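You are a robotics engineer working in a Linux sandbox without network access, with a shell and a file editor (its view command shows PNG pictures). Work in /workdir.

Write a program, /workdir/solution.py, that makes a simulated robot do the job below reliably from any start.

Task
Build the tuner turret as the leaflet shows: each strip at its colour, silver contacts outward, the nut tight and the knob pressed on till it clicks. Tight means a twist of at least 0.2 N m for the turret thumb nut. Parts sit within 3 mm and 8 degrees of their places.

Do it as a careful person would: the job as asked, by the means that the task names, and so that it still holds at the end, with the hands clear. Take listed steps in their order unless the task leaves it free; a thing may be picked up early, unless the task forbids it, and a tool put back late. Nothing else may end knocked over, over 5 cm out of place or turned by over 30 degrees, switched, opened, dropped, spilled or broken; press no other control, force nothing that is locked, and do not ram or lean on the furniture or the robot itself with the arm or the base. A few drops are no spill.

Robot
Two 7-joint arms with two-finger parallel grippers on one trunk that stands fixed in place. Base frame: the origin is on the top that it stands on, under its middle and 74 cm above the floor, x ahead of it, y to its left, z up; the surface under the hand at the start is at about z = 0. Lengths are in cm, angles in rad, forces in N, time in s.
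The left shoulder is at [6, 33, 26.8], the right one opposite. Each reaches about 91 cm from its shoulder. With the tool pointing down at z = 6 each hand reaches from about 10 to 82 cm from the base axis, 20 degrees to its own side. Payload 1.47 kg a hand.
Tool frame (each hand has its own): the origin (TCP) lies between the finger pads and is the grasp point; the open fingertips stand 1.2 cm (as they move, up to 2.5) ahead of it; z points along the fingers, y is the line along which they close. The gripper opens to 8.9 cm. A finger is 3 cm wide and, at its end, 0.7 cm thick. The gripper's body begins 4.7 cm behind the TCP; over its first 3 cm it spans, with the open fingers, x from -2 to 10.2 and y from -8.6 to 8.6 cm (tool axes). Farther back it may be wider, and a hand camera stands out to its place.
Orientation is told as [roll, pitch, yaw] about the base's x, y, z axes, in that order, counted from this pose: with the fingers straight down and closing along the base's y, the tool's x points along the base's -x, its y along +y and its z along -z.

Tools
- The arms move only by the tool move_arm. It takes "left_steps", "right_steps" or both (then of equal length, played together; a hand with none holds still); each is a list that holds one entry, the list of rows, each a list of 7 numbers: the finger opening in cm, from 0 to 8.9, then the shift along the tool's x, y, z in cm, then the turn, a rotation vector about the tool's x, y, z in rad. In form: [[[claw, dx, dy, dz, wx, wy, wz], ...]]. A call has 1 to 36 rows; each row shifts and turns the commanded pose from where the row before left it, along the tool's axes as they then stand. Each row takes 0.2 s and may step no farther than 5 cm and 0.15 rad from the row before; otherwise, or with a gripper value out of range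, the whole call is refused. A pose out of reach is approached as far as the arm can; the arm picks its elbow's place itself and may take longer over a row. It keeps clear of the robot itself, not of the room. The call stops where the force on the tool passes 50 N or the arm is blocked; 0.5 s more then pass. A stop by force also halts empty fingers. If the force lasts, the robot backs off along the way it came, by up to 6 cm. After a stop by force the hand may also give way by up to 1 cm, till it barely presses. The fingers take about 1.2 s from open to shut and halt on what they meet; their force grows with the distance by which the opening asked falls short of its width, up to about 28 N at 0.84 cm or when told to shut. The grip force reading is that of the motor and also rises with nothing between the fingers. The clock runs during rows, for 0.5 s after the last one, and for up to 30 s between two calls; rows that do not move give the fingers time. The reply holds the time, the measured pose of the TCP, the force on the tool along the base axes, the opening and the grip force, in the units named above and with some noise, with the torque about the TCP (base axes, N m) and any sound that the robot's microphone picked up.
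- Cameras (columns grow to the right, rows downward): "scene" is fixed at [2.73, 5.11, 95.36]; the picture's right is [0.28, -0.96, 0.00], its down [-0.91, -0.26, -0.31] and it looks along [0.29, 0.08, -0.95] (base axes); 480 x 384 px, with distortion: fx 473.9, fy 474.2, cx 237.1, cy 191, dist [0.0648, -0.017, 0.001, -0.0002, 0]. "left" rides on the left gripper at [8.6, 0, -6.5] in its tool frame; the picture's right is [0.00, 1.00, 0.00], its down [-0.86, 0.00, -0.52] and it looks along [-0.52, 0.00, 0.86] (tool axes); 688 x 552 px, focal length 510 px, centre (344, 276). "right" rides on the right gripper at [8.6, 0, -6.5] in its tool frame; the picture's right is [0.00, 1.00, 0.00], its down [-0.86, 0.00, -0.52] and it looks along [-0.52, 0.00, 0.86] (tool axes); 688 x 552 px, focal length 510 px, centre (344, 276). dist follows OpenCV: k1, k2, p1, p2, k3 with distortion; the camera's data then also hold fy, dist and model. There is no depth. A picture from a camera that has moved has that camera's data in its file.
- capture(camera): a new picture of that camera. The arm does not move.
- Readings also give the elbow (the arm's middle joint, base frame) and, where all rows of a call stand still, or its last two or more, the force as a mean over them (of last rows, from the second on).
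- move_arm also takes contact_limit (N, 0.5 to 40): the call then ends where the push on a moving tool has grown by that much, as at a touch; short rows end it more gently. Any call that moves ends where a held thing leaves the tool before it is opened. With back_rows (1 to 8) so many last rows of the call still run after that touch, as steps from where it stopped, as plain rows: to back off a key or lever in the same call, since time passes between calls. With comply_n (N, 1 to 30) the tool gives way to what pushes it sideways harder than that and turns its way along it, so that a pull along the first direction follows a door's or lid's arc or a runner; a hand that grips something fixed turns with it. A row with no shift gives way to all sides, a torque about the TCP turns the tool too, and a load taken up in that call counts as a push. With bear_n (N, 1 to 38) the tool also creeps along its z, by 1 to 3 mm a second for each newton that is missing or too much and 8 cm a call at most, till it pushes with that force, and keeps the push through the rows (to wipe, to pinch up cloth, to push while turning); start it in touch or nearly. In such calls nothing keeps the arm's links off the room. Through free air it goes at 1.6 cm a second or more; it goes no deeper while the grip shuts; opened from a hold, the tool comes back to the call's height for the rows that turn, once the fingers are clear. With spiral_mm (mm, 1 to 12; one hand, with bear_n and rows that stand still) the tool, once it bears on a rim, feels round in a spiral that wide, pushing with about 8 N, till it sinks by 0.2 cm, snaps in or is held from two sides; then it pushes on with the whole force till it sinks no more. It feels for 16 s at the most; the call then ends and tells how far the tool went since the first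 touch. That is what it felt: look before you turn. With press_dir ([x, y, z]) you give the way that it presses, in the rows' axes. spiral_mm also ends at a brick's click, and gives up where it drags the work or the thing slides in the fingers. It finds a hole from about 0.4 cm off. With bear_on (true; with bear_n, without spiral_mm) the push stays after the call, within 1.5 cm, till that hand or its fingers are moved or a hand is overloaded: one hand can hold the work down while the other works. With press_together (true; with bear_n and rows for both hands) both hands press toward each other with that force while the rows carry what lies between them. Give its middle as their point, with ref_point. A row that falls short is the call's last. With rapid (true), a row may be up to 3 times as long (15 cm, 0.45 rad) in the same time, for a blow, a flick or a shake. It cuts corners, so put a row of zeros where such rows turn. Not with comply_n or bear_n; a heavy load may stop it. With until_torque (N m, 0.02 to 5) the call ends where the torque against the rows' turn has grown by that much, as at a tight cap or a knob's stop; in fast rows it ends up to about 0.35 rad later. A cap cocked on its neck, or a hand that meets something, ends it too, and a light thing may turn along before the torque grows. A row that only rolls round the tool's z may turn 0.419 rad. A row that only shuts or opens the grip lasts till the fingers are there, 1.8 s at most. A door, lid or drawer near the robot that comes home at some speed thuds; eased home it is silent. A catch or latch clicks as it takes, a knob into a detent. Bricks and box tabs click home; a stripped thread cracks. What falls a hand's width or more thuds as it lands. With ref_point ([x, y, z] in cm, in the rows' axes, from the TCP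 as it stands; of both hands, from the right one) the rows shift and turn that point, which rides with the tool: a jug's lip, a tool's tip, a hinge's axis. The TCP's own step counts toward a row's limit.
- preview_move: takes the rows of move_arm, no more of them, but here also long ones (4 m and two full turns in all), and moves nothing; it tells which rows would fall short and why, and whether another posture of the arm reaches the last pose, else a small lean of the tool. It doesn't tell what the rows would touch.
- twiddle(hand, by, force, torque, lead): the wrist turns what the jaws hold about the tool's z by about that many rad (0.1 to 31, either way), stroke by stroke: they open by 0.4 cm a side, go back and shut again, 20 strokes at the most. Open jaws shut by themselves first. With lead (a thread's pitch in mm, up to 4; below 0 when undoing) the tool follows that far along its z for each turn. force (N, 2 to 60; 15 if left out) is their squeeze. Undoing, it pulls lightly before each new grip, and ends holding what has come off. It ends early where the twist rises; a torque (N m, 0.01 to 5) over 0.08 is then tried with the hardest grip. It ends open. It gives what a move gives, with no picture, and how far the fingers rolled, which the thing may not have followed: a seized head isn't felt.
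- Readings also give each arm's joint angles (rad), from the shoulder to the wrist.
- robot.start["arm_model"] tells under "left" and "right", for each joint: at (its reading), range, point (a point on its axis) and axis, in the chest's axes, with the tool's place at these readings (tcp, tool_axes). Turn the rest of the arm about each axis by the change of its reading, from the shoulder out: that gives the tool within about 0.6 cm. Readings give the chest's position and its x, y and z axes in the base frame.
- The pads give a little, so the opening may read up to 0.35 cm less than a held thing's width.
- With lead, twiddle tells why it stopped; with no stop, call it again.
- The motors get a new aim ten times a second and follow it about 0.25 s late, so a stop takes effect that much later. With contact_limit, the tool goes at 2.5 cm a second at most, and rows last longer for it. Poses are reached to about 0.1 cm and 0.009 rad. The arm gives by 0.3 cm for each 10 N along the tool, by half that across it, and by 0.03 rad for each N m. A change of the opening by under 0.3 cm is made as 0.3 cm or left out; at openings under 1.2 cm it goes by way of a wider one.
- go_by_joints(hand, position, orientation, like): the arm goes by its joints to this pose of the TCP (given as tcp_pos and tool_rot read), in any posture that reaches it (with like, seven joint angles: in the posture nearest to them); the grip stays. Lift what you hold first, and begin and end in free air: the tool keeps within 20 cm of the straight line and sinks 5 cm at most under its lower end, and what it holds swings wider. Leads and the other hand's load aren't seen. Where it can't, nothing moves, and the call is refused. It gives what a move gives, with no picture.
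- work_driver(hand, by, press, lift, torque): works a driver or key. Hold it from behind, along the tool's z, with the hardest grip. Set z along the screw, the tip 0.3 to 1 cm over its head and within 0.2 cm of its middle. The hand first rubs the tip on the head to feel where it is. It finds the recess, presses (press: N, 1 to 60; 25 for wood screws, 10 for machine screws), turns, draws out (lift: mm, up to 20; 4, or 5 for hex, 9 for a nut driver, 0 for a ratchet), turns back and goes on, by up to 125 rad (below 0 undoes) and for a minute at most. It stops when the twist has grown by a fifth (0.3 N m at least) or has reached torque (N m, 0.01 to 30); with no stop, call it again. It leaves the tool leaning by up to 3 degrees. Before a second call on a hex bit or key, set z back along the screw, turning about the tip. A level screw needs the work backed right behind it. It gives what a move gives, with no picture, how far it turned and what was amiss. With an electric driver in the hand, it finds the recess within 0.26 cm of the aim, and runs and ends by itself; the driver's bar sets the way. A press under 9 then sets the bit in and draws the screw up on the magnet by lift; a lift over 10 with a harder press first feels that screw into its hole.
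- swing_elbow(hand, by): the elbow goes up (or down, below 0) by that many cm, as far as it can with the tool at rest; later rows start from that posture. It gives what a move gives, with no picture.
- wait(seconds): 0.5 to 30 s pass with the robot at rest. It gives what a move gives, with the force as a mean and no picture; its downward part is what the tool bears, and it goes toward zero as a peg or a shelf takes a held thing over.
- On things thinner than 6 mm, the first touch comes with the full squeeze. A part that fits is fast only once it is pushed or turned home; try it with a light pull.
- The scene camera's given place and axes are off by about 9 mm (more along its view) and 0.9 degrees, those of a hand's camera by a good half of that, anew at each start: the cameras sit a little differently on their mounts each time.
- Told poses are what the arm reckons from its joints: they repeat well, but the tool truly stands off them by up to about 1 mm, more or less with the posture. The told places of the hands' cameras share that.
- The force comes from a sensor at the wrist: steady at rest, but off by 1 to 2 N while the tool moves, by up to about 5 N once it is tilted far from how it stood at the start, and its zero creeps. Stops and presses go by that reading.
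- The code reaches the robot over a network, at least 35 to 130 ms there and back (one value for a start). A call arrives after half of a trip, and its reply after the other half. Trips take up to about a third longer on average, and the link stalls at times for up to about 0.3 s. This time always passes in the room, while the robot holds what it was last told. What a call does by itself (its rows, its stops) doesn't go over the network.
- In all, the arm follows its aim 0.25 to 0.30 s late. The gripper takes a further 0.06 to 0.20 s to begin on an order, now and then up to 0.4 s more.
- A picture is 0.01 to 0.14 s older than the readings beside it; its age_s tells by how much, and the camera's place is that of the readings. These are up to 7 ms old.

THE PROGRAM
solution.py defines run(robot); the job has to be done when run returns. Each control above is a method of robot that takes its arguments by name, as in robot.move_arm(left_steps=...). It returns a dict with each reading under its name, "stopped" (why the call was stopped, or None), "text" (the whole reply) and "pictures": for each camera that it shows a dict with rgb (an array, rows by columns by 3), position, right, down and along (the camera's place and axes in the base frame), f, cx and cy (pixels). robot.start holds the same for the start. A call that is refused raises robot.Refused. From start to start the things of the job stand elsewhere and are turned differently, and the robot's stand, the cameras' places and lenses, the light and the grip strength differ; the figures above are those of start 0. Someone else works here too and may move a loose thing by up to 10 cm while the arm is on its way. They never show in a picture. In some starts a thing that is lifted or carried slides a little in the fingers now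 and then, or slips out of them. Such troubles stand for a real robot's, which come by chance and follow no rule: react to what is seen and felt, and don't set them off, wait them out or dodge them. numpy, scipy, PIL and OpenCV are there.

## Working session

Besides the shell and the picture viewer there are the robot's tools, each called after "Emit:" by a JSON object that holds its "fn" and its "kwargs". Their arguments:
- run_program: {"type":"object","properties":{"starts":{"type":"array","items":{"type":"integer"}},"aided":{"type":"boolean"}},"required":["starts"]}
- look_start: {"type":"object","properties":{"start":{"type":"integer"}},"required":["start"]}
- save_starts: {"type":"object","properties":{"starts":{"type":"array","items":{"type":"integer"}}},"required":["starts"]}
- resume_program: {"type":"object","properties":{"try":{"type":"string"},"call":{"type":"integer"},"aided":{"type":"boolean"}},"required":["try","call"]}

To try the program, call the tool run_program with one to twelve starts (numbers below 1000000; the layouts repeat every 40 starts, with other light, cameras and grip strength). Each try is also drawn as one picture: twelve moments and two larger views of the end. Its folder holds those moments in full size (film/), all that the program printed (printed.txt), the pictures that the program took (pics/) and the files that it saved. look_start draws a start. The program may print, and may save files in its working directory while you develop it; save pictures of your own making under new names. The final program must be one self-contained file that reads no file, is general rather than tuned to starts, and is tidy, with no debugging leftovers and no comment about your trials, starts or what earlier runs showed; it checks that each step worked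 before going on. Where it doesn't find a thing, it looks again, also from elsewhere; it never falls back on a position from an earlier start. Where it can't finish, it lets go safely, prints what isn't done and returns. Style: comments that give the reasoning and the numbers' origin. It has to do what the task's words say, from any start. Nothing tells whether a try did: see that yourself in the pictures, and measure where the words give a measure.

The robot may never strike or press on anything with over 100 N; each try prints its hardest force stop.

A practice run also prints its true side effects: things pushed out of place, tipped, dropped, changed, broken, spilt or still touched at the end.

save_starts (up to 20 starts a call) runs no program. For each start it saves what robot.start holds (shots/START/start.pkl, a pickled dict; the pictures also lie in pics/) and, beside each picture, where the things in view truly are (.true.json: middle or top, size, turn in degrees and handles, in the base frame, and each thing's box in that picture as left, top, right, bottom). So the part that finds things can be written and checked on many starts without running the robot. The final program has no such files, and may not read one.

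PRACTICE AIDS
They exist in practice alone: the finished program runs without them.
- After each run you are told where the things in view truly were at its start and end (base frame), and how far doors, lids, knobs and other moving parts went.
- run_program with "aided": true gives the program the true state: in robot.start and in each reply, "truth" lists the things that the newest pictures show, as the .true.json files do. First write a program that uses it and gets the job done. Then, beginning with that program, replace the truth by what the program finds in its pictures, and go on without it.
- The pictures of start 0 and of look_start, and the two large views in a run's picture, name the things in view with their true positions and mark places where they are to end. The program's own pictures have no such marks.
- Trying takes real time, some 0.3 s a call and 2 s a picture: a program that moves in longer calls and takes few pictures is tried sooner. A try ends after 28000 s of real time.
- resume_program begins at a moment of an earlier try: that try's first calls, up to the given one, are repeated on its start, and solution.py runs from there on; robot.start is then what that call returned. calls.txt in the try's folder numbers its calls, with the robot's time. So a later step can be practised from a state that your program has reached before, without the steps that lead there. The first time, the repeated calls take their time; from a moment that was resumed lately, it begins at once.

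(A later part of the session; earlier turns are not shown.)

```bash
cd /workdir; cat src/e_find.py
```

```text
# ---------------------------------------------------------------------------------------------
# The things of the job and how they are found. Sizes were measured in close pictures.
# ---------------------------------------------------------------------------------------------

# Channels 2 to 13, as they follow each other clockwise round the drum.
COLOURS = {"red": (190, 45, 45), "orange": (225, 120, 35), "yellow": (225, 195, 45), "green": (45, 140, 65),
           "blue": (40, 85, 190), "purple": (115, 55, 165), "grey": (135, 140, 145), "white": (230, 230, 225),
           "brown": (105, 65, 40), "black": (30, 30, 32), "pink": (230, 130, 175), "teal": (35, 160, 160)}
STRIPS = list(COLOURS)
SLOT_ANGLES = -np.arange(12) * PI / 6       # from the red slot, whose direction is the drum's yaw
DOTS, PATCHES = (2.2, 7.88), (5.6, 1.35)    # radius and height of the drum's two rings of colours
DRUM_TOP, SPINDLE_TOP = 7.85, 16.2
DRUM_BODY = [(4.55, 1.5, 7.6), (0.75, 7.9, 9.7), (0.48, 7.9, 16.3)]
_SECTOR = joined(circle(0.41, DOTS[1], 12, DOTS[0]), rectangle(PATCHES[0], 0, PATCHES[1], 0.805, 1.005, 3),
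                 rectangle(3.51, 0, DRUM_TOP, 0.44, 0.64, 2))
DRUM_EDGES = joined(*(placed(_SECTOR, 0, R) for R in turn(2, SLOT_ANGLES)))

# The part of the bench that the arms can work on, as a map with squares of MAP_STEP.
MAP_STEP = 0.2
MAP = grid(64, MAP_STEP)[90:485] + [30, 18, 0]


def hue(rgb):
    """Two numbers for a colour's hue and strength; glare, which adds white, hardly turns them."""
    rgb = np.asarray(rgb, np.float32)
    red, green, blue = rgb[..., 0], rgb[..., 1], rgb[..., 2]
    return np.stack([red - green, 0.58 * (red + green) - 1.15 * blue], -1) / (rgb.mean(-1, keepdims=True) + 40)


def ring_scores(view, area, ring, yaws):
    """How well a ring of the twelve colours fits at each yaw and each square of a map."""
    radius, z = ring
    pixels = view.pixels(area + z * UP)
    seen = cv2.blur(hue(view.sample(pixels)) * view.shows(pixels)[..., None], (3, 3))
    power = (seen ** 2).sum(-1)
    wanted = hue(list(COLOURS.values()))
    wanted = (wanted - wanted.mean(0)) / np.linalg.norm(wanted - wanted.mean(0))
    step, scores = area[1, 0, 0] - area[0, 0, 0], []
    for yaw in yaws:
        match, total = 0, 0.1
        for colour, angle in zip(wanted, yaw + SLOT_ANGLES):
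            shift = tuple(-np.round(radius * heading(angle)[:2] / step).astype(int))
            match, total = match + np.roll(seen @ colour, shift, (0, 1)), total + np.roll(power, shift, (0, 1))
        scores.append(np.maximum(match / np.sqrt(total), 0))
    return np.array(scores, np.float32)


def find_drum(views):
    """The drum's rough place and yaw, or None. Both rings have to agree: the leaflet shows one, too."""
    yaws, total = np.arange(36) * PI / 18, 0
    for view in views:
        dots, patches = (np.array([cv2.dilate(s, np.ones((7, 7))) for s in ring_scores(view, MAP, ring, yaws)])
                         for ring in (DOTS, PATCHES))
        total = total + (dots * patches) ** 2
    total = np.array([cv2.blur(s, (7, 7)) for s in total])
    k, i, j = np.unravel_index(total.argmax(), total.shape)
    log("drum score", total.max())
    return np.r_[MAP[i, j, :2], yaws[k]] if total.max() > 0.12 else None


def drum_model(drum, view, covered=False):
    """The drum's edges. Once it is `covered` by the strips' heads and the plate, only those on its base count."""
    centre = at_height(drum, 0)
    points, tangents = placed(DRUM_EDGES, centre, turn(2, drum[2]))
    return points, tangents, ~hidden(points, view.camera()[0], centre, DRUM_BODY + [(4.1, 7.8, 9.9)] * covered)


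def calibrate(views, drum):
    """Finds how a hand's camera sits, and the drum's exact pose, from views all round the drum."""
    lens, doubt = views[0].lens, np.array([2, 2, 0.2, 0.5, 0.5, 0.5, 0.01, 0.01, 0.01])
    area, sightings = grid(9, 0.1) + at_height(drum, 0), []
    for view in views:
        for ring in (DOTS, PATCHES):
            scores = cv2.GaussianBlur(ring_scores(view, area, ring, [drum[2]])[0], (0, 0), 2)[65:-65, 65:-65]
            if scores.max() > 0.55:
                peak = scores > scores.max() - 0.05
                sightings.append((view, ring[1], view.pixels(area[65:-65, 65:-65][peak].mean(0) + ring[1] * UP)))

    def centre_misses(numbers):
        lens.mount = numbers[3:]
        misses = [(view.pixels(at_height(numbers, z)) - pixel) / 2 for view, z, pixel in sightings]
        return np.concatenate(misses + [(numbers - np.r_[drum, np.zeros(6)]) / doubt])

    def model(numbers, view):
        lens.mount = numbers[3:]
        return drum_model(numbers, view)

    numbers = least_squares(centre_misses, np.r_[drum, np.zeros(6)], loss="soft_l1").x
    log("coarse calibration", len(sightings), numbers)
    # The centres say little of the yaw; the edges do, once it is within about two degrees.
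    numbers[2] = max(drum[2] + np.arange(-8, 9) * 0.02, key=lambda yaw: sum(
        sweep(view, *model(np.r_[numbers[:2], yaw, numbers[3:]], view)[:2], np.zeros((1, 3)))[0] for view in views))
    numbers, support = fit(views, model, numbers, (8, 6, 4, 2.5, 2), doubt)
    lens.mount = numbers[3:]
    log("calibration", numbers.round(3).tolist(), support)
    return numbers[:3], support


def sight_drum(view, drum, covered):
    """The drum's x and y as this one view shows them, which differ from `drum` by the arm's own error,
    and whether it is still there. Where it is, over half of its edges are met; elsewhere a third at most."""
    points, tangents, free = drum_model(drum, view, covered)
    if (free & view.shows(view.pixels(points))).sum() < 25:     # a hand that leans far looks past it
        return drum[:2], True
    shifts = grid(0.25, 0.05).reshape(-1, 3)
    guess = drum[:2] + shifts[sweep(view, points[free], tangents[free], shifts).argmax(), :2]
    place, support = fit([view], lambda xy, v: drum_model(np.r_[xy, drum[2]], v, covered), guess, (2.5, 2))
    log("drum seen", (place - drum[:2]).round(3), round(support, 2))
    return (place, True) if support > 0.42 else (drum[:2], False)


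def trace_drum(views, near):
    """The exact pose of a drum that has been moved from `near`, by the colours on its base; or None."""
    area, yaws = grid(18, 0.2) + at_height(near, 0), np.arange(120) * PI / 60
    scores = sum(ring_scores(view, area, PATCHES, yaws) for view in views)
    k, i, j = np.unravel_index(scores.argmax(), scores.shape)
    # The colours give it to within 1 cm and 8 degrees, and the edges the rest.
    poses, shifts = [np.r_[area[i, j, :2], yaw] for yaw in yaws[k] + np.arange(-9, 10) * 0.02], grid(1.3, 0.1).reshape(-1, 3)
    scores = np.zeros((len(poses), len(shifts)))
    for (k, pose), view in product(enumerate(poses), views):
        points, tangents, free = drum_model(pose, view, True)
        scores[k] += sweep(view, points[free], tangents[free], shifts)
    k, j = np.unravel_index(scores.argmax(), scores.shape)
    drum, support = fit(views, lambda pose, view: drum_model(pose, view, True), poses[k] + shifts[j], (3, 2.5, 2))
    log("drum traced", drum, support)
    return drum if support > 0.5 else None


def bench_map(views):
    """Which squares of the map some view shows as bare bench, and which as paper."""
    bare = paper = False
    for view in views:
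        pixels = view.pixels(MAP)
        shown, colour = view.shows(pixels), view.sample(pixels)
        bare = bare | (shown & (view.sample(pixels, view.bench) > 0.5))
        paper = paper | (shown & (colour.min(-1) > 75) & (norm(hue(colour)) < 0.2))
    bare = cv2.medianBlur(bare.astype(np.uint8), 3) > 0
    return bare, paper & ~bare


def find_wall(views):
    """The y of the wall on the left, or less: as far as the bench is seen to go. The left column needs 48."""
    return MAP[cv2.morphologyEx(bench_map(views)[0].astype(np.uint8), cv2.MORPH_OPEN, np.ones((15, 9))) > 0, 1].max(initial=48)


def map_values(image, points):
    index = np.round((points[..., :2] - MAP[0, 0, :2]) / MAP_STEP).astype(int)
    return image[np.clip(index[..., 0], 0, image.shape[0] - 1), np.clip(index[..., 1], 0, image.shape[1] - 1)]


class Litter:
    """As a solid: all the small things on the bench, and whatever may lie where it wasn't seen to be bare."""

    gap = 0.0

    def __init__(self, views):
        self.room = cv2.distanceTransform(bench_map(views)[0].astype(np.uint8), cv2.DIST_L2, 5) * MAP_STEP

    def distance(self, points):
        return np.hypot(map_values(self.room, points), np.maximum(points[..., 2] - 3.0, 0))


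LEAFLET_TOP = 30.0          # they are 26.5 cm tall


def find_leaflets(bare, paper):
    """The leaflets that stand at the back of the bench, as solids, from their bottom edges."""
    paper, found = paper.copy(), []
    depth, along = np.arange(33, 62, 0.4), np.arange(-70, 70, 0.5)
    for _ in range(2):
        best = 0, None, None
        for yaw in np.arange(-0.6, 0.61, 0.02):
            R = turn(2, yaw)
            edge = np.stack(np.broadcast_arrays(depth[:, None], along[None], 0.0), -1) @ R.T + [0, 10, 0]
            hits = (map_values(bare, edge - 0.5 * R[:, 0]) & map_values(paper, edge + 0.5 * R[:, 0])
                    & ~map_values(bare, edge + 7 * R[:, 0]) & (edge[..., 0] > 32))
            k = hits.sum(1).argmax()
            if hits[k].sum() > best[0]:
                best = hits[k].sum(), yaw, edge[k], hits[k]
        if best[0] < (24 if not found else 8):
            break
        _, yaw, edge, hits = best
        # It may go on wherever the bench behind that line wasn't seen to be bare.
        piece = np.cumsum(map_values(bare, edge + 1.5 * heading(yaw)))
        ends = edge[piece == np.bincount(piece[hits]).argmax()][[0, -1]]
        solid = Solid(ends.mean(0) + 15 * heading(yaw), LEAFLET_TOP, half=(15, norm(ends[1] - ends[0]) / 2 + 1), yaw=yaw,
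                      lean=0.42, gap=1.0)
        if solid.half[1] >= 12:
            found.append(solid)
        paper &= solid.distance(MAP) > 2
    return found


# The strips stand in a block, 3 by 4. In their own frame x points to the contacts and z up.
BLOCK_TOP, BLOCK_HALF, HEAD_TOP = 3.0, (7.0, 7.8), 7.3
SOCKETS = np.array([(x, y, 0.0) for x in (-5, 0, 5) for y in (-6, -2, 2, 6)])


def find_block(views, wall, filled=slice(None), facing=None):
    """The block's place and yaw, or None: it is the one wooden thing on the bench. Its outline is the same
    either way round, so the yaw is the one nearest to `facing` if that is known."""
    best = None
    for view in views:
        pixels = view.pixels(MAP + BLOCK_TOP * UP)
        tint, light = view.sample(pixels, view.tint), view.sample(pixels)[..., 1]
        wood = view.shows(pixels) & (tint[..., 0] < -0.14) & (tint[..., 1] > 0.12) & (light > 30) & (MAP[..., 1] < wall - 2)
        wood = cv2.morphologyEx(wood.astype(np.uint8), cv2.MORPH_OPEN, np.ones((3, 3)))
        wood = cv2.morphologyEx(wood, cv2.MORPH_CLOSE, np.ones((7, 7)))
        for contour in cv2.findContours(wood, cv2.RETR_EXTERNAL, cv2.CHAIN_APPROX_SIMPLE)[0]:
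            (j, i), sides, angle = cv2.minAreaRect(contour)
            short, long = np.sort(sides) * MAP_STEP
            full = cv2.contourArea(contour) * MAP_STEP ** 2 / (short * long + 1e-6)
            misfit = abs(short - 2 * BLOCK_HALF[0]) + abs(long - 2 * BLOCK_HALF[1])
            if full > 0.8 and misfit < 4 and (best is None or misfit < best[0]):
                best = misfit, view, MAP[0, 0] + np.array([i, j, 0]) * MAP_STEP, -np.radians(angle)
    if best is None:
        return None
    _, view, centre, yaw = best
    if facing is None:
        return align_block(view, np.r_[centre[:2], yaw], (0, PI / 2))
    return align_block(view, np.r_[centre[:2], facing + wrap(yaw - facing, PI / 2)], filled=filled)


def block_edges(filled):
    heads = [rectangle(x, y, HEAD_TOP, 0.57, 0.57, 3) for x, y, _ in SOCKETS[filled]]
    return joined(rectangle(0, 0, BLOCK_TOP, *BLOCK_HALF, 14), *heads)


def align_block(view, block, turns=(0,), filled=slice(None)):
    """The pose near `block` at which the block's rim and the strips' heads best meet the picture's edges."""
    edges, best = block_edges(filled), (0, block)
    for reach, step, yaws in ((1.5, 0.15, np.add.outer(turns, np.arange(-3, 4) * 0.02).ravel()),
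                              (0.16, 0.04, np.arange(-3, 4) * 0.005)):
        start, shifts, best = best[1], grid(reach, step).reshape(-1, 3), (0, best[1])
        for yaw in yaws:
            scores = sweep(view, *placed(edges, at_height(start, 0), turn(2, start[2] + yaw)), shifts)
            if scores.max() > best[0]:
                best = scores.max(), start + shifts[scores.argmax()] + [0, 0, yaw]
    log("block score", best[0])
    return best[1]


def head_colours(view, block):
    """The colours of the twelve heads' tops, read round the printed numbers, in even light."""
    R, centre = turn(2, block[2]), at_height(block, 0)
    rim = (SOCKETS[:, None] + rectangle(0, 0, HEAD_TOP, 0.45, 0.45, 7)[0]) @ R.T + centre
    wood = (SOCKETS[:, None] + rectangle(0, 0, BLOCK_TOP, 1.6, 1.5, 7)[0]) @ R.T + centre
    light = np.median(view.sample(view.pixels(wood))[..., 1], 1)
    return np.median(view.sample(view.pixels(rim)), 1) * 100 / np.sqrt(light * np.median(light))[:, None]


def copper(view, block):
    """How much redder than their heads the strips' shafts are on the side that this view shows."""
    R, centre = turn(2, block[2]), at_height(block, 0)
    side = np.sign((view.camera()[0] - centre) @ R[:, 0])
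    shafts, heads = ((SOCKETS[:, None] + line((side * x, 0, low), (side * x, 0, high), 12)[0]) @ R.T + centre
                     for x, low, high in ((0.2, 3.2, 4.4), (0.6, 6.3, 7.1)))
    red = [hue(view.sample(view.pixels(points)).mean(1)).sum(-1) for points in (shafts, heads)]
    return side, np.maximum(red[0] - red[1], 0).mean()


def read_block(views, block):
    """From views of its front or back: the block's yaw toward the contacts, and the socket of each colour."""
    # The back of a strip shows its copper coil, with a redness of about 0.5; the front has about 0.1.
    if sum(side * (redness - 0.3) for side, redness in (copper(view, block) for view in views)) > 0:
        block = block + [0, 0, PI]
    wanted, costs = np.array(list(COLOURS.values()), float), 0
    for view in views:
        seen = head_colours(view, block)
        lightness = np.log(wanted.mean(1) + 30)[:, None] - np.log(seen.mean(1) + 30)
        costs = costs + norm(hue(wanted)[:, None] - hue(seen)) ** 2 + 0.5 * (lightness - lightness.mean()) ** 2
    log("block", block, [np.round(copper(view, block), 2) for view in views], linear_sum_assignment(costs)[1])
    return block, linear_sum_assignment(costs)[1]


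class Thing:
    """Something to be fitted. Its place is the middle of its underside."""

    def __init__(self, name, height, radius, width, tips, seat):
        self.name, self.height, self.radius = name, height, radius
        self.width = width      # across it where the fingers take it
        self.tips = tips        # height of the fingertips over its underside
        self.seat = seat        # height of its underside in the finished turret
        self.place, self.yaw = None, 0.0
        self.misses = []        # where it was looked for in vain


class Strip(Thing):
    def __init__(self, slot):
        super().__init__(STRIPS[slot] + " strip", 6.8, 0.6, 1.2, 5.75, 2.8)
        self.slot = slot


class Part(Thing):
    """A round part: upright cylinders (radius, low, high), the widest first, and the circles (radius, z) seen from above."""

    def __init__(self, name, colours, body, bore, circles, width, tips, seat):
        super().__init__(name, max(high for _, _, high in body), body[0][0], width, tips, seat)
        self.colours, self.body, self.bore, self.circles = colours, body, bore, circles
        self.view = None        # the picture in which it was found


STEEL, BLUED, NYLON, BRASS = (170, 176, 182), (42, 44, 49), (205, 205, 205), (200, 180, 108)
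PLATE = Part("retaining plate", [STEEL], [(3.0, 0, 0.2), (1.1, 0.2, 1.4)], 0.43, [(3.0, 0.2), (1.1, 1.4), (0.48, 1.4)], 2.15, 0.45, 9.7)
STAR = Part("detent star", [BLUED], [(2.0, 0, 0.25), (1.0, 0.25, 1.2)], 0.43, [(1.0, 1.2), (0.47, 1.2)], 1.85, 0.45, 11.0)
COLLAR = Part("nylon collar", [NYLON], [(0.8, 0, 1.0)], 0.43, [(0.8, 1.0), (0.44, 1.0)], 1.55, 0.25, 12.2)
NUT = Part("thumb nut", [BRASS], [(1.28, 0.3, 1.3), (0.8, 0, 0.3)], 0.4, [(1.28, 1.3), (0.44, 1.3)], 2.6, 0.5, 13.2)
KNOB = Part("knob", [COLOURS["black"], BRASS], [(1.9, 0, 0.2), (1.42, 0.2, 2.0)], 0.0, [(1.9, 0.1), (1.12, 2.0)], 2.9, 0.7, 14.8)
PARTS = [PLATE, STAR, COLLAR, NUT, KNOB]


def toothiness(view, place):
    """How strongly the outline round this place on the bench has the star's twelve teeth."""
    points = np.array([circle(radius, 0.15, 144)[0] for radius in (1.92, 2.0, 2.08)]) + place
    return abs(np.fft.rfft(view.sample(view.pixels(points), view.bench).mean(0))[12]) / 72


def match_part(view, part, place):
    """Slides the part's outline over the bench near `place`: the best score (up to 1) and where."""
    step, centre = 0.07, at_height(place, 0)
    near, eye = grid(part.radius + 1.2, step) + centre, view.camera()[0]
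    slack = 0.22 if part is STAR else 0.06 + norm(eye - centre) / view.focal / 2
    inner, outer, around = (hidden(near, eye, centre, [(r + more, low, high) for r, low, high in part.body])
                            for more in (-slack, slack, slack + 0.45))
    inner &= ~hidden(near, eye, centre, [(part.bore + 0.1, 0, part.height)]) if part.radius > 1 and part.bore else True
    rim = inner & ~hidden(near, eye, centre, [(r - slack - 0.3, low, high) for r, low, high in part.body])
    pixels = view.pixels(grid(part.radius + 1.9, step) + centre)
    bench = np.where(view.shows(pixels), view.sample(pixels, view.bench), 0.5).astype(np.float32)
    in_rim, in_core, beside = (cv2.matchTemplate(bench, np.float32(mask / max(mask.sum(), 1)), cv2.TM_CCORR)
                               for mask in (rim, inner, around & ~outer))
    scores = beside - in_rim - 2 * in_core * (part is not COLLAR)
    peak = np.argwhere(scores > scores.max() - 0.015).mean(0)
    place = centre[:2] + (peak - (np.array(scores.shape) - 1) / 2) * step
    score, toothed = scores.max(), toothiness(view, at_height(place, 0))
    if part is STAR:
        score -= 2 * max(0, 0.3 - toothed)
    if part is KNOB:
        score -= 2 * max(0, toothed - 0.12)
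    return score, place


def spot_part(view, part):
    """All that looks like this part in a view, as (score, place)."""
    pixels = view.pixels(MAP + 0.5 * UP)
    bench = np.where(view.shows(pixels), view.sample(pixels, view.bench), 0.5).astype(np.float32)
    radius = norm(grid(part.radius + 1.2, MAP_STEP))
    inside = (radius > part.bore) & (radius < part.radius)
    around = (radius > part.radius + 0.4) & (radius < part.radius + 1.2)
    scores = cv2.filter2D(bench, -1, around / around.sum() - inside / inside.sum())
    peaks = (scores > 0.42) & (scores == cv2.dilate(scores, np.ones((11, 11))))
    return [match_part(view, part, place) for place in MAP[peaks]]


def clutter(view, part, yaw):
    """The share of the ground under the fingers that isn't bare when they take a part at this yaw."""
    ground = grid(2.4, 0.3).reshape(-1, 3)
    ground = ground[np.abs(ground[:, 0]) < 1.9]
    ground[:, 1] += np.sign(ground[:, 1]) * part.width / 2
    ground = ground @ turn(2, yaw).T + part.place
    pixels = view.pixels(ground)
    itself = hidden(ground, view.camera()[0], part.place, [(r + 0.5, low, high) for r, low, high in part.body])
    return np.mean(view.shows(pixels) & ~itself & (view.sample(pixels, view.bench) < 0.5))


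def part_model(part, place, R, view):
    """The part's circles with its underside at `place` and its axes at R."""
    points, tangents = joined(*(circle(radius, z, 40) for radius, z in part.circles))
    free = ~hidden(points + 0.12 * UP, (view.camera()[0] - place) @ R, np.zeros(3), part.body)
    return (*placed((points, tangents), place, R), free)


def star_edges():
    out, along = circle(1.0, 0.0, 144)
    wave = np.arange(144)[:, None] * PI / 6
    radius, slope = 2.055 + 0.165 * np.cos(wave), -12 * 0.165 * np.sin(wave)
    return radius * out + 0.25 * UP, (radius * along + slope * out) / np.hypot(radius, slope)


def fit_star(view, near):
    """The star's x and y and the yaw of one tooth, and how well they are borne out. Only its edges
    count, for it shines brighter or darker than what is under it as the light falls."""
    edges, shifts, yaws = star_edges(), grid(0.2, 0.05).reshape(-1, 3), np.arange(20) * PI / 120
    scores = np.array([sweep(view, *placed(edges, near, turn(2, yaw)), shifts) for yaw in yaws])
    k, j = np.unravel_index(scores.argmax(), scores.shape)
    return fit([view], lambda pose, _: (*placed(edges, at_height(pose, near[2]), turn(2, pose[2])), True),
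               np.r_[(near + shifts[j])[:2], yaws[k]], (3, 2))


def fit_part(view, part, near):
    """Fits an upright part's edges at the height of `near`: its x and y, and how well they are borne out."""
    if part is STAR:
        pose, support = fit_star(view, near)
        return pose[:2], support
    return fit([view], lambda xy, v: part_model(part, at_height(xy, near[2]), np.eye(3), v), near[:2], (4, 2.5, 2))


def find_part(view, part, near):
    """A close look at a part on the bench: its place, or None if it isn't within 0.7 cm of `near`."""
    score, place = match_part(view, part, near)
    exact, support = fit_part(view, part, at_height(place, 0))
    log("part", part.name, exact, round(score, 2), round(support, 2))
    return at_height(exact if support > 0.3 else place, 0) if score > 0.55 or support > 0.7 else None


HEAD_EDGES = rectangle(0, 0, 6.65, 0.57, 0.57, 8)       # the top of a strip's head, where its chamfer ends


def find_head(view, near, yaw):
    """The place of an upright strip within 0.4 cm of `near`, or None."""
    # The lower edge of the head's side is part of the outline, or else the top's edges may be taken to lie there.
    x = 0.6 * np.sign((view.camera()[0] - near) @ heading(yaw))
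    edges, shifts = joined(HEAD_EDGES, line((x, -0.6, 5.35), (x, 0.6, 5.35), 8)), grid(0.4, 0.05).reshape(-1, 3)
    scores = sweep(view, *placed(edges, near, turn(2, yaw)), shifts) - norm(shifts) ** 2
    pose, support = fit([view], lambda p, _: (*placed(edges, at_height(p, near[2]), turn(2, p[2])), True),
                        np.r_[(near + shifts[scores.argmax()])[:2], yaw], (2.5, 2), np.array([1, 1, 0.02]))
    log("head", pose - np.r_[near[:2], yaw], round(scores.max(), 2), round(support, 2))
    return pose[:2] if scores.max() > 0.35 else None


def head_lift(view, seat, yaw):
    """How far above its seat a strip stands in its slot."""
    shifts = (np.arange(-0.3, 2.5, 0.05)[:, None, None, None] * UP + grid(0.05, 0.05)).reshape(-1, 3)
    return shifts[sweep(view, *placed(HEAD_EDGES, seat, turn(2, yaw)), shifts).argmax(), 2]
```

```bash
cd /workdir; cat src/g_task.py
```

```text
# ---------------------------------------------------------------------------------------------
# The job.
# ---------------------------------------------------------------------------------------------

FINGER = 2.5                # the fingertips stand this far ahead of the TCP when nearly shut
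CARRY = TRAVEL_FLOOR + 0.5  # height of a carried thing's underside
SLOT_RADIUS = 3.3           # from the spindle to the middle of a seated strip's head
YAWS = np.arange(12) * PI / 6
# Close to its own column an arm only gets there with the hand leaning.
PITCHES = ((0.0,), (-0.17, 0.17), (-0.3, 0.3), (-0.45, 0.45), (-0.6, 0.6))
# Before they are screwed or pressed home, these two rest higher than their seats.
REST = {NUT: 14.0, KNOB: 14.95}
EARLY = 1.2                 # a strip is let go this far over the bottom of a socket, and slides down the rest
TIGHT = 0.27                # N m; the task asks for 0.2, and the pads slip on the nut at about 0.33


def grasp_pose(thing, place, yaw, pitch):
    """The tool pose that holds the thing at this place.

    A leaning finger, 3 cm wide, dips one corner; the low parts are taken near that corner."""
    R = tool_axes(yaw, pitch)
    x = np.clip(-3 * pitch, -0.9, 0.9) if isinstance(thing, Part) else 0.0
    return place + (thing.tips + (1.5 - abs(x)) * abs(np.sin(pitch))) * UP - R @ [x, 0, FINGER], R


def approach(thing, yaw, pitch):
    """The way to a thing on the bench, for 1 cm up: along the fingers, which gets under the mast's beam.
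    Only a strip has to leave its socket straight up."""
    along = tool_axes(yaw, pitch)[:, 2]
    return along / along[2] if isinstance(thing, Part) else UP


def way_down(place, way_up=UP):
    """Places on a straight line from carrying height to this one."""
    return [place + height * way_up for height in np.linspace(CARRY - place[2], 0, 4)]


def descent(thing, place, yaw, pitch, way_up=UP):
    return [grasp_pose(thing, point, yaw, pitch) for point in way_down(place, way_up)]


def release(thing, place):
    """Where a thing is let go that is to end up at this place."""
    return place + EARLY * UP if isinstance(thing, Strip) else place


def strip_ways(strip, pose, side, solids):
    """The ways (cost, thing, its frame, tool pose) to take a strip that lies or leans: those that can stand it up, with
    the fingers at its head and pointing toward its foot, and those that can lay it flat, the best first."""
    middle, R, standing, laying = pose[:3], stray_axes(pose, side), [], []
    for tool, grip, lack, skew in stray_grips(StripShape, middle, R, solids):
        along, width = tool[1][:, 2], StripShape.grips[grip].width
        lean, slant = np.arccos(np.clip([-along[2], -along @ R[:, 2]], -1, 1))
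        if grip < 2 and not skew and slant < 1.35:
            standing.append(((lean ** 2 + slant ** 2) / 2 + lack, strip, (middle - 3.4 * R[:, 2], R), tool))
        if abs(slant - PI / 2) < 0.9:
            up = np.cross(R[:, 2], np.cross(R[:, 2], along)) / np.sin(slant)
            under = min(-0.6, ((tool[0] - middle + finger_points(width) @ tool[1].T) @ up).min())
            frame = middle + under * up, np.c_[R[:, 2], np.cross(up, R[:, 2]), up]
            laying.append((lean ** 2 + lack + 2 * skew + 0.1 * grip - under / 2, Thing(strip.name, 1.2, 3.4, width, 0, 0), frame, tool))
    return standing, sorted(laying, key=lambda way: way[0])


def part_ways(part, pose, solids):
    """The ways to take a part and set it down more upright, the best first. The hand leans one way to take it and the
    other to let it go, which turns it by up to 115 degrees. From within 75 degrees a disc topples upright; nut and
    knob may need a second turn."""
    shape, middle, R, ways = PartShape(part), pose[:3], stray_axes(pose, 0), []
    hull = np.vstack([circle(radius, z, 24)[0] for radius, *ends in shape.body for z in ends])
    for (place, axes), grip, lack, _ in stray_grips(shape, middle, R, solids):
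        width = shape.grips[grip].width
        balls = hand_balls(width + 1.0)
        balls = balls[balls[:, 2] < -3]
        if (place[2] + balls[:, :3] @ axes[2] - balls[:, 3]).min() < 1.1:
            continue
        # For each lean of the hand at the end: which way is up, the part's tilt, and how far it has to fall.
        leans = np.arange(-1.1, 1.5, 0.03)
        ups = np.c_[np.sin(leans), 0 * leans, -np.cos(leans)] @ axes.T
        tilts = np.arccos(np.clip(abs(ups @ R[:, 2]) if part is COLLAR else ups @ R[:, 2], -1, 1))
        lowest = ((hull @ R.T) @ ups.T).min(0)
        under = np.min([lowest, ((place - middle + finger_points(width) @ axes.T) @ ups.T).min(0) - 0.1,
                        ((place - middle + balls[:, :3] @ axes.T) @ ups.T - balls[:, 3:]).min(0) - 1.5], 0)
        costs = 1.5 * tilts + 8 * np.maximum(tilts - 1.15, 0) + 0.3 * (lowest - under) + 0.1 * leans ** 2
        k = np.where(lowest - under < 3.5, costs, np.inf).argmin()
        frame = middle + under[k] * ups[k], np.c_[np.cross(axes[:, 1], ups[k]), axes[:, 1], ups[k]]
        cost = costs[k] + lack + 0.3 * np.arccos(-axes[2, 2]) ** 2
        ways.append((cost, Thing(part.name, -2 * under[k], part.radius, width, 0, 0), frame, (place, axes)))
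    ways.sort(key=lambda way: way[0])
    return [(cost - ways[0][0], *way) for cost, *way in ways if cost < ways[0][0] + AWKWARD]


class Hold:
    """How a thing sits in a hand: its underside and its axes in the tool's frame."""

    def __init__(self, thing, hand, tool, frame):
        self.thing, self.hand = thing, hand
        self.offset, self.axes = (frame[0] - tool[0]) @ tool[1], tool[1].T @ frame[1]

    def tool_pose(self, place, yaw):
        R = turn(2, yaw) @ self.axes.T
        return place - R @ self.offset, R

    def underside(self, tool):
        return tool[0] + tool[1] @ self.offset

    def balls(self):
        points = np.vstack([circle(self.thing.radius, z, 4)[0] for z in np.arange(0.4, self.thing.height, 2)])
        return np.c_[self.offset + points @ self.axes.T, np.full(len(points), 0.4)]


class Job:
    def __init__(self, robot):
        self.rig = Rig(robot)
        self.strips = [Strip(slot) for slot in range(12)]
        self.drum = self.block = None       # x, y and yaw
        self.sockets = None                 # the one that each strip stands in
        self.drums = {}                     # the drum as each calibrated arm reckons it, up to 0.2 cm apart
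        self.views = []                     # of the whole bench
        self.done = []

    # ----- Getting to know the bench -----

    def look_at(self, target, distance, yaws, slant, hands=None):
        """A picture of `target` toward one of these yaws, or None if no hand gets there."""
        rig, claw = self.rig, None if self.rig.holds else 8.9
        distance = max(distance, (TRAVEL_FLOOR + 11 - target[2]) / np.cos(slant))   # the fingertips are 11 cm under the camera at most
        stop = rig.travel((rig.stops(hands or self.drums or HANDS,
                                     {(yaw, spin): [look_pose(target, distance, yaw, slant, spin)]
                                      for yaw in yaws for spin in spins}, claw, cost=spins[-1])
                           for spins in ((0.0,), (-0.8, 0.8), (-1.6, 1.6), (-2.6, 2.6))), claw)
        return stop and rig.look(stop.hand)

    def more_views(self):
        """Yields pictures of the bench piece by piece, for a thing that hasn't been found yet."""
        for x in (22, 6, 38):
            for y in self.rig.wall - np.array([46, 68, 24]):
                view = self.look_at(np.array([x, y, 0]), 40, YAWS, 0.25)
                if view:
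                    yield view

    def find(self, name, finder):
        """What the finder makes of the pictures of the bench; more are taken until it succeeds."""
        for extra in chain([[]], ([view] for view in self.more_views())):
            self.views += extra
            found = finder(self.views)
            if found is not None:
                return found
        raise Trouble(f"the {name} wasn't found")

    def survey(self):
        """Pictures of the whole bench. The left hand goes farther out for as long as the wall turns out to be farther off."""
        def scan(hand, y):
            self.views += filter(None, [self.look_at(np.array([26, y, 0]), 48, (0.5, -0.5, 0, PI / 2, -PI / 2), 0.0, [hand])])

        rig, first, reached = self.rig, self.rig.view("left", self.rig.robot.start["pictures"]["left"]), 0
        rig.wall = find_wall([first])
        scan("right", -12)
        scan("right", 14)
        while rig.wall > reached + 4:
            reached = rig.wall
            scan("left", min(reached - 20, 48))
            rig.wall = find_wall([first] + self.views)
        log("wall", reached, rig.wall)

    def prepare(self):
        rig = self.rig
        tag("survey")
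        self.survey()
        self.drum = self.find("drum", find_drum)
        # The leaflet stands behind the drum, where the fingers may have hidden its edge so far.
        self.views += filter(None, [self.look_at(np.array([42, self.drum[1], 0]), 45, (0.0, 0.5, -0.5), 0.35)])
        leaflets = find_leaflets(*bench_map(self.views))
        log("leaflets", [(s.place, s.half, s.axes[1, 0].round(2)) for s in leaflets])
        if leaflets:
            rig.solids = {f"leaflet {k}": solid for k, solid in enumerate(leaflets)}
        # Other jobs stand to the right, with a leaflet each and a picture tube 20 cm tall.
        rig.solids["neighbours"] = Solid(self.drum[:2] + [40, -100], LEAFLET_TOP, half=(46, 50))
        tag("cal")
        for hand in HANDS:
            self.calibrate(hand)
        if not self.drums:
            raise Trouble("no camera made out the drum")
        self.place_drum(self.drum)
        self.block = self.find("block of strips", lambda views: find_block(views, rig.wall))
        tag("block")
        self.read_block()
        for part in PARTS:
            if not self.search(part, self.views):
                raise Trouble(f"the {part.name} wasn't found")

    def calibrate(self, hand):
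        """Looks at the drum from all round, with the tool upright as it will be at work."""
        rig, views = self.rig, []
        stops = rig.stops([hand], {k: [(at_height(self.drum, 21.5) + 2 * heading(yaw), tool_axes(yaw))]
                                   for k, yaw in enumerate(YAWS)}, 6.0)
        sides = np.unique([stop.choice for stop in stops if stop.cost < AWKWARD])
        for count in (4, 3) if len(sides) >= 4 else ():
            for side in sides[np.linspace(4 - count, len(sides), count, endpoint=False).astype(int)]:
                if rig.travel([[stop for stop in stops if stop.choice == side]], 6.0):
                    views.append(rig.look(hand))
            # A view from straight above tells a shift of the camera from a tilt.
            if rig.travel([rig.stops([hand], {(yaw, side): [look_pose(at_height(self.drum, 0) + side * heading(yaw + PI / 2), 30, yaw)]
                                              for yaw in YAWS[sides] for side in (-5, 5)}, 6.0)], 6.0):
                views.append(rig.look(hand))
            drum, support = calibrate(views, self.drum) if len(views) >= 4 else (None, 0)
            if support > 0.5:
                self.drum = self.drums[hand] = drum
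                return

    def place_drum(self, drum):
        self.drum, self.drums = drum, {hand: own + drum - self.drum for hand, own in self.drums.items()}
        self.rig.solids.update(spindle=Solid(drum, SPINDLE_TOP, radius=0.3, gap=0.0), drum=Solid(drum, 9.7, radius=4.5),
                               base=Solid(drum, 1.4, half=(6.8, 6.8), yaw=drum[2]))

    def spindle(self, hand):
        """The spindle's x and y as the hand sees them from where it is, which takes out the arm's own error.
        If the drum has been moved, it is found anew instead, and the hand has to come again."""
        centre, there = sight_drum(self.rig.look(hand), self.drums[hand], PLATE in self.done)
        if there:
            return centre
        looks = (self.look_at(at_height(self.drum, 2), 42, YAWS[k:k + 3], 0.3, [hand]) for k in (0, 4, 8))
        views = list(filter(None, looks))
        drum = trace_drum(views, self.drum) if views else None
        if drum is None:
            raise Trouble("the drum isn't where it was")
        self.place_drum(self.drum + drum - self.drums[hand])
        return None

    def read_block(self):
        """Looks at the strips twice, from their front or back, so that no glare falsifies a colour."""
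        sides = self.block[2] + np.array([0, PI])
        looks = (self.look_at(at_height(self.block, 5), 30, sides + offset, CAMERA_TILT) for offset in (0.25, -0.25, 0.0, 0.4, -0.4))
        views = list(islice(filter(None, looks), 2))
        if not views:
            raise Trouble("the strips can't be seen from close by")
        block = np.mean([align_block(view, self.block) for view in views], 0)
        block, self.sockets = read_block(views, block)
        self.place_block(block)

    def place_block(self, block):
        self.block = block
        self.rig.solids["block"] = Solid(block, HEAD_TOP, half=BLOCK_HALF, yaw=block[2])
        for strip, socket in zip(self.strips, self.sockets):
            strip.place = at_height(block, HEAD_TOP - strip.height) + turn(2, block[2]) @ SOCKETS[socket]
            strip.yaw = block[2]

    def follow_block(self, strip):
        """Looks whether the block, with the strips after this one still in it, has been moved."""
        for distance, slant in ((40, 0.2), (50, 0.0)):
            view = self.look_at(at_height(self.block, 3), distance, YAWS, slant)
            block = view and find_block([view], self.rig.wall, self.sockets[strip.slot:], self.block[2])
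            if block is not None:
                log("block moved by", block - self.block)
                if norm((block - self.block) * [1, 1, 8]) > 0.35:       # else the first, closer looks are the better ones
                    self.place_block(block)
                return

    def search(self, part, views):
        """Finds an upright part in these pictures, else round its last place, else anywhere on the bench.
        Tells whether it was found; other things score up to about 0.5."""
        last = part.place
        gone = [place for other in PARTS[:PARTS.index(part)] for place in other.misses + [other.place]]    # old pictures show them

        def doubt(place):
            # The job's parts are laid out within 33 cm of the drum; a part that was moved is within 10 of where it was.
            astray = abs(place[1] - self.drum[1]) - 33 if last is None else norm(place - last[:2]) - 12
            return np.clip(0.03 * astray, 0, 0.3) + 0.3 * sum(norm(place - spot[:2]) < 1.5 for spot in part.misses + gone)

        nearby = (self.look_at(last, 36, YAWS[k:k + 4], 0.3) for k in (0, 4, 8) if last is not None)
        best = -1, None, None
        for batch in chain([views], ([view] for view in chain(nearby, self.more_views()) if view)):
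            for view in batch:
< truncated lines 273-479 >
...thing, thing.place)
            if norm(thing.place - self.seats(thing)[0]) < 1.2:      # it fell just where it belongs
                if thing is STAR:
                    hand, yaw, _, centre = self.over_spindle(STAR, STAR.seat, STAR.width + 1.0, (0.0,))
                    self.true_star(hand, grasp_pose(STAR, at_height(centre, STAR.seat), yaw, 0.0))
                return
        raise Trouble(reason)

    def back_off(self, thing):
        rig = self.rig
        if rig.claw[rig.busy] < thing.width + 1:
            rig.grip(rig.busy, thing.width + 1.0)
        rig.rise(rig.busy)

    # ----- A thing that has gone astray -----

    def nooks(self, thing):
        """In detail, the solids that it may lie on or lean against, and the holes that it may have slid into."""
        block, R = self.block, turn(2, self.block[2])
        solids = list(dict(self.rig.solids, block=Solid(block, BLOCK_TOP, half=BLOCK_HALF, yaw=block[2]),
                           drum=Solid(self.drum, DRUM_TOP, radius=4.4), mast=Solid((0, 0), 7, radius=5)).values())
        solids += [Solid(SHOULDER[hand], top, radius) for hand in HANDS for top, radius in ((11, 5.2), (1.2, 7))]
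        for part in PARTS:
            if part in self.done:
                solids += [Solid(self.drum, part.seat + high, radius) for radius, _, high in part.body]
            elif part is not thing:
                solids.append(Solid(part.place, part.height, part.radius))
        holes = []
        for strip, socket in zip(self.strips, self.sockets):
            seat, (yaw,) = self.seats(strip)
            if strip in self.done:
                solids.append(Solid(seat, seat[2] + strip.height, half=(0.6, 0.6), yaw=yaw))
            else:
                holes.append(Hole(seat, yaw, DRUM_TOP))
            if strip in self.done or strip is thing:
                place = at_height(block, HEAD_TOP - strip.height) + R @ SOCKETS[socket]
                holes += [Hole(place, block[2], BLOCK_TOP), Hole(place + 2 * SHAFT * R[:, 0], block[2] + PI, BLOCK_TOP)]
            else:
                solids.append(Solid(strip.place, HEAD_TOP, half=(0.6, 0.6), yaw=strip.yaw))
        return solids, holes if isinstance(thing, Strip) else [Hole(at_height(self.drum, REST.get(thing, thing.seat)), 0.0, 0.0)]

    def seek(self, thing, near, solids, holes):
        """Looks for it from three sides, then closer at what seems to be it. Other things score up to 1.6, so
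        short of that it also looks farther afield; round things roll 20 cm and more."""
        around, sightings = [near + 22 * heading(yaw) for yaw in YAWS[::2]], []
        for target in [near] + [place for place in around if -8 < place[0] < 52 and place[1] < self.rig.wall - 3] + [near]:
            target, slant = at_height(target, 2), 0.4
            for distance, reach, yaws in ((40, 18, YAWS), (30, 3, YAWS + PI / 3)):
                views = list(filter(None, (self.look_at(target, distance, yaws[k:k + 3], slant) for k in (0, 4, 8))))
                if not views:
                    break
                log("SEEK", thing.name, reach, target.round(2).tolist(), len(views))
                sighting = find_stray(views, thing, target, reach, solids, holes)
                target, slant = sighting.pose[:3], 0.4 + 0.3 * abs(np.cos(sighting.pose[4]))    # a steep one from lower down
            else:
                if sighting.score > (1.3 if sighting.hole else 1.62):
                    return sighting
                sightings += [sighting] * int(sighting.score > 1.3)
        # What lies where the bench was taken up before is less likely to be it, and far to the right it is the neighbours'.
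        taken = Litter(self.views).room == 0
        sightings = [s for s in sightings if s.pose[1] > self.drum[1] - 30 or not map_values(taken, s.pose)]
        if not sightings:
            raise Trouble(f"the {thing.name} wasn't found")
        return max(sightings, key=lambda s: s.score - 0.2 * map_values(taken, s.pose) - 0.007 * norm(s.pose[:2] - near[:2]))

    def stray_stops(self, ways, goals, solids):
        """Stops over a stray thing from which one of these ways to take it leads on to one of the goals (place, yaw)."""
        rig, found = self.rig, []
        for (cost, thing, frame, tool), hand in product(ways, HANDS):
            hold, claw = Hold(thing, hand, tool, frame), thing.width + 1.0
            poses = [(tool[0] + height * UP, tool[1]) for height in np.linspace(CARRY, 0, 4)]
            cost += AWKWARD * sum(norm(stop.pose[0] - poses[0][0]) < 0.8 for stop in rig.shunned)
            starts = rig.stops([hand], {0: poses}, claw, cost, solids=solids)
            onward = {}
            for k, (place, yaw) in enumerate(goals if starts else ()):
                end, axes = hold.tool_pose(place + EARLY * UP, yaw)
                if clearance(end + np.vstack([finger_points(thing.width), finger_points(claw)]) @ axes.T, solids).min() > 0.2:
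                    onward[k] = [hold.tool_pose(point, yaw) for point in way_down(release(thing, place))]
            end = min(rig.stops([hand], onward, thing.width, solids=solids), key=lambda stop: stop.cost, default=None)
            found += [start._replace(cost=start.cost + end.cost, choice=(thing, frame, tool, *goals[end.choice]))
                      for start in starts if end]
        return found

    def strip_grasps(self, strip, sighting, solids, holes):
        """Yields tiers of stops over a strip that lies or leans. Its foot is too small to stand it on the bench, so it
        goes into a free socket. If no hand can do that, it is first laid out in the open so that one can."""
        sockets = [(hole.place, hole.yaw) for hole in holes if hole.rim == BLOCK_TOP]
        standing, laying = strip_ways(strip, sighting.pose, sighting.side, solids)
        yield self.stray_stops(standing, sockets, solids)
        spot = self.free_spot()
        handy = (yaw for yaw in sighting.pose[3] + 5 * YAWS[1:] if any(stop.cost < AWKWARD for stop in self.stray_stops(
            strip_ways(strip, np.r_[spot + 0.6 * UP, yaw, PI / 2], sighting.side, solids)[0], sockets, solids)))
        goals = [(spot, yaw) for yaw in islice(handy, 4)]
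        log("handy", spot, [round(np.degrees(yaw)) % 360 for _, yaw in goals])
        for k in range(0, len(laying) if goals else 0, 10):
            yield self.stray_stops(laying[k:k + 10], goals, solids)

    def part_grasps(self, part, sighting, solids):
        """Yields tiers of stops over a part that has to be turned up or brought out into the open."""
        ways, spot, litter = part_ways(part, sighting.pose, solids), self.free_spot(), Litter(self.views)
        for k in range(0, len(ways), 6):
            yield self.stray_stops(ways[k:k + 6], [(spot, yaw) for yaw in YAWS], solids + [litter])

    def regain(self, thing, near):
        """Finds the thing and sees to it that it can be fetched as at first: a strip in a socket, a part upright
        in the open. One that has fallen into its own place stays there."""
        rig, strip = self.rig, isinstance(thing, Strip)
        for attempt in range(10):
            if strip:
                self.follow_block(thing)
            solids, holes = self.nooks(thing)
            homes = [hole.place for hole in holes if hole.rim == BLOCK_TOP or norm(hole.place - self.seats(thing)[0]) < 1]
            sighting = self.seek(thing, near, solids, holes)
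            near, R = sighting.pose[:3], stray_axes(sighting.pose, sighting.side)
            compare_stray(thing, sighting)
            foot = near - thing.height / 2 * UP
            room = min(solid.distance(foot) for solid in solids) - thing.radius
            in_the_open = not strip and foot[2] < 0.2 and (room > 0.5 or attempt > 1)
            if (abs(R[2, 2]) if thing is COLLAR else R[2, 2]) > 0.99 and (in_the_open or norm(foot - homes).min() < 0.6):
                thing.place, thing.yaw = foot, np.arctan2(R[1, 0], R[0, 0]) * strip
                thing.view = rig.look(rig.busy)
                return
            stop = rig.travel(self.strip_grasps(thing, sighting, solids, holes) if strip else self.part_grasps(thing, sighting, solids), 1.7)
            if stop is None:
                raise Trouble(f"the fingers can't get at the {thing.name}")
            load, frame, tool, place, yaw = stop.choice
            log("stray", stop.hand, "stand" if load is thing else "lay", load.width, round(stop.cost, 1), tool[0], tool_angles(tool[1]), place, round(yaw, 2))
            try:
                self.put_down(self.seize(load, frame, stop, tool, 8.0), place, [yaw], solids)
                if load is thing:
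                    return
                near = place
            except Setback as setback:
                log("SETBACK stray", setback, getattr(setback, "place", ""))
                if isinstance(setback, Slip):
                    near = setback.place
                else:
                    thing.misses.append(near)
                self.back_off(load)
        raise Trouble(f"the {thing.name} can't be stood up")

    # ----- Finishing touches -----

    def check_strip(self, strip, hand, tool):
        """Looks whether the strip, let go from the pose `tool`, slid home, and pushes it there if not."""
        rig, (seat, (yaw,)) = self.rig, self.seats(strip)
        rig.swivel(hand, 0.4)               # else the spindle may hide the head
        view = rig.look(hand)
        lift = head_lift(view, seat + at_height(sight_drum(view, self.drums[hand], False)[0] - self.drum[:2], 0), yaw)
        log("lift", lift)
        if lift < 0.35:
            return
        # Shut fingertips that lean meet the head at its edge, 0.6 cm off its middle.
        along = tool[1][:, 2]
        home = seat + (strip.height + 0.6 * norm(along[:2]) / -along[2]) * UP - FINGER * along
        rig.grip(hand, 0.0)
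        rig.glide(hand, home + 3 * UP, tool[1])
        rig.glide(hand, home - 0.1 * UP, step=0.3, contact_limit=10)
        stuck = rig.pose(hand)[0][2] > home[2] + 0.25
        rig.rise(hand)
        if stuck:
            raise Trouble(f"the {strip.name} doesn't go all the way into its slot")

    def true_star(self, hand, tool):
        """Turns the star till its teeth point at the strips. Its hub has flats, so any grip turns it a
        little, but not one from the pose `tool` in which it was let go."""
        rig, seat = self.rig, at_height(self.drums[hand], STAR.seat)
        for _ in range(4):
            pose, support = fit_star(rig.look(hand), seat)
            off = wrap(pose[2] - self.drum[2], PI / 6)
            log("star", support, np.degrees(off))
            if abs(off) < 0.05:
                return
            rig.glide(hand, tool[0] + 2 * UP, tool[1])
            rig.glide(hand, tool[0] + 0.05 * UP, step=0.5, contact_limit=6)
            rig.grip(hand, 0.0)
            tool = seat + turn(2, -off) @ (tool[0] - seat), turn(2, -off) @ tool[1]
            rig.glide(hand, tool[0] + 0.05 * UP, tool[1])
            rig.grip(hand, STAR.width + 1.0)
            rig.rise(hand)
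        raise Trouble("the detent star doesn't stay in line with the strips")

    def over_spindle(self, thing, height, claw, rolls):
        """Brings an upright hand over the spindle, with room to go down to the thing at `height` and to
        roll by one of `rolls`. Returns the hand, its yaw, that roll and the spindle's place."""
        rig = self.rig
        for _ in range(3):
            ways = {yaw: descent(thing, at_height(self.drum, height), yaw, 0.0) for yaw in YAWS}
            stop = rig.travel((rig.stops(self.drums, {(yaw, roll): way for yaw, way in ways.items()}, claw, k, roll)
                               for k, roll in enumerate(rolls)), claw)
            centre = stop and self.spindle(stop.hand)
            if centre is not None:
                return stop.hand, *stop.choice, centre
        raise Trouble(f"no hand gets straight over the {thing.name}")

    def tighten(self):
        """Runs the nut down its six turns with a light grip, then pulls it tight with the hardest."""
        rig, claw, height = self.rig, NUT.width + 1.2, REST[NUT]
        hand, yaw, roll, centre = self.over_spindle(NUT, NUT.seat, claw, (2.4, 1.2))
        wanted, firm, seated = TIGHT, 0, False
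        for _ in range(int(55 / roll) + 10):
            rig.glide(hand, *grasp_pose(NUT, at_height(centre, height), yaw, 0.0), claw=claw, step=1.0)
            if not seated:
                seated = rig.call("twiddle", hand=hand, by=roll, force=15, torque=0.08, lead=1.25)["stopped"]
                rig.aim[hand] = rig.pose(hand)
                height = max(NUT.seat, height - 0.125 * roll / (2 * PI))
                continue
            rig.grip(hand, 0.0)
            # The torque is counted from the grip's own, so it has to be reached three times.
            if rig.rows(hand, [[0.0, 0, 0, 0, 0, 0, 0.05]] * 20, until_torque=wanted)["stopped"]:
                firm += 1
            else:
                wanted, seated = max(0.23, wanted - 0.02), firm > 0
            rig.grip(hand, claw)
            if firm == 3:
                break
        rig.rise(hand)
        if firm < 3:
            raise Trouble("the thumb nut didn't get tight")

    def press_knob(self):
        """Presses on the middle of the knob with the fingers shut, harder each time, until it clicks."""
        rig = self.rig
        hand, _, _, centre = self.over_spindle(KNOB, KNOB.seat + KNOB.height - KNOB.tips, 0.0, (0.0,))
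        rig.glide(hand, at_height(centre, KNOB.seat + KNOB.height - 0.3 + FINGER), step=0.2, contact_limit=4)
        clicked = any("heard: snap" in rig.rows(hand, [[0.0, *STILL]] * 15, bear_n=force)["text"] for force in (28, 33, 38))
        rig.rise(hand)
        if not clicked:
            raise Trouble("the knob didn't click")

    def build(self):
        """The leaflet's steps: the strips by their numbers, then the stack on the spindle."""
        self.prepare()
        for thing in self.strips + PARTS:
            tag(thing.name)
            self.fit(thing)
            if thing is NUT:
                self.tighten()
            if thing is KNOB:
                self.press_knob()
            self.done.append(thing)
            self.rig.shunned.clear()

    def withdraw(self):
        """Puts down what a hand still holds, and takes the arms out of the way."""
        rig = self.rig
        for way, hold in product((self.put_back, self.unload), list(rig.holds.values())):
            if hold.hand in rig.holds:
                with suppress(Trouble):
                    way(hold)
        for hand in HANDS:
            rig.rise(hand)
            rig.park(hand)


def run(robot):
    job = Job(robot)
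    try:
        job.build()
    except Trouble as trouble:
        print(f"Stopped: {trouble}. Not done:", ", ".join(thing.name for thing in job.strips + PARTS if thing not in job.done))
    try:
        job.withdraw()
    except Trouble as trouble:
        print(f"The arms aren't put away: {trouble}.")
```

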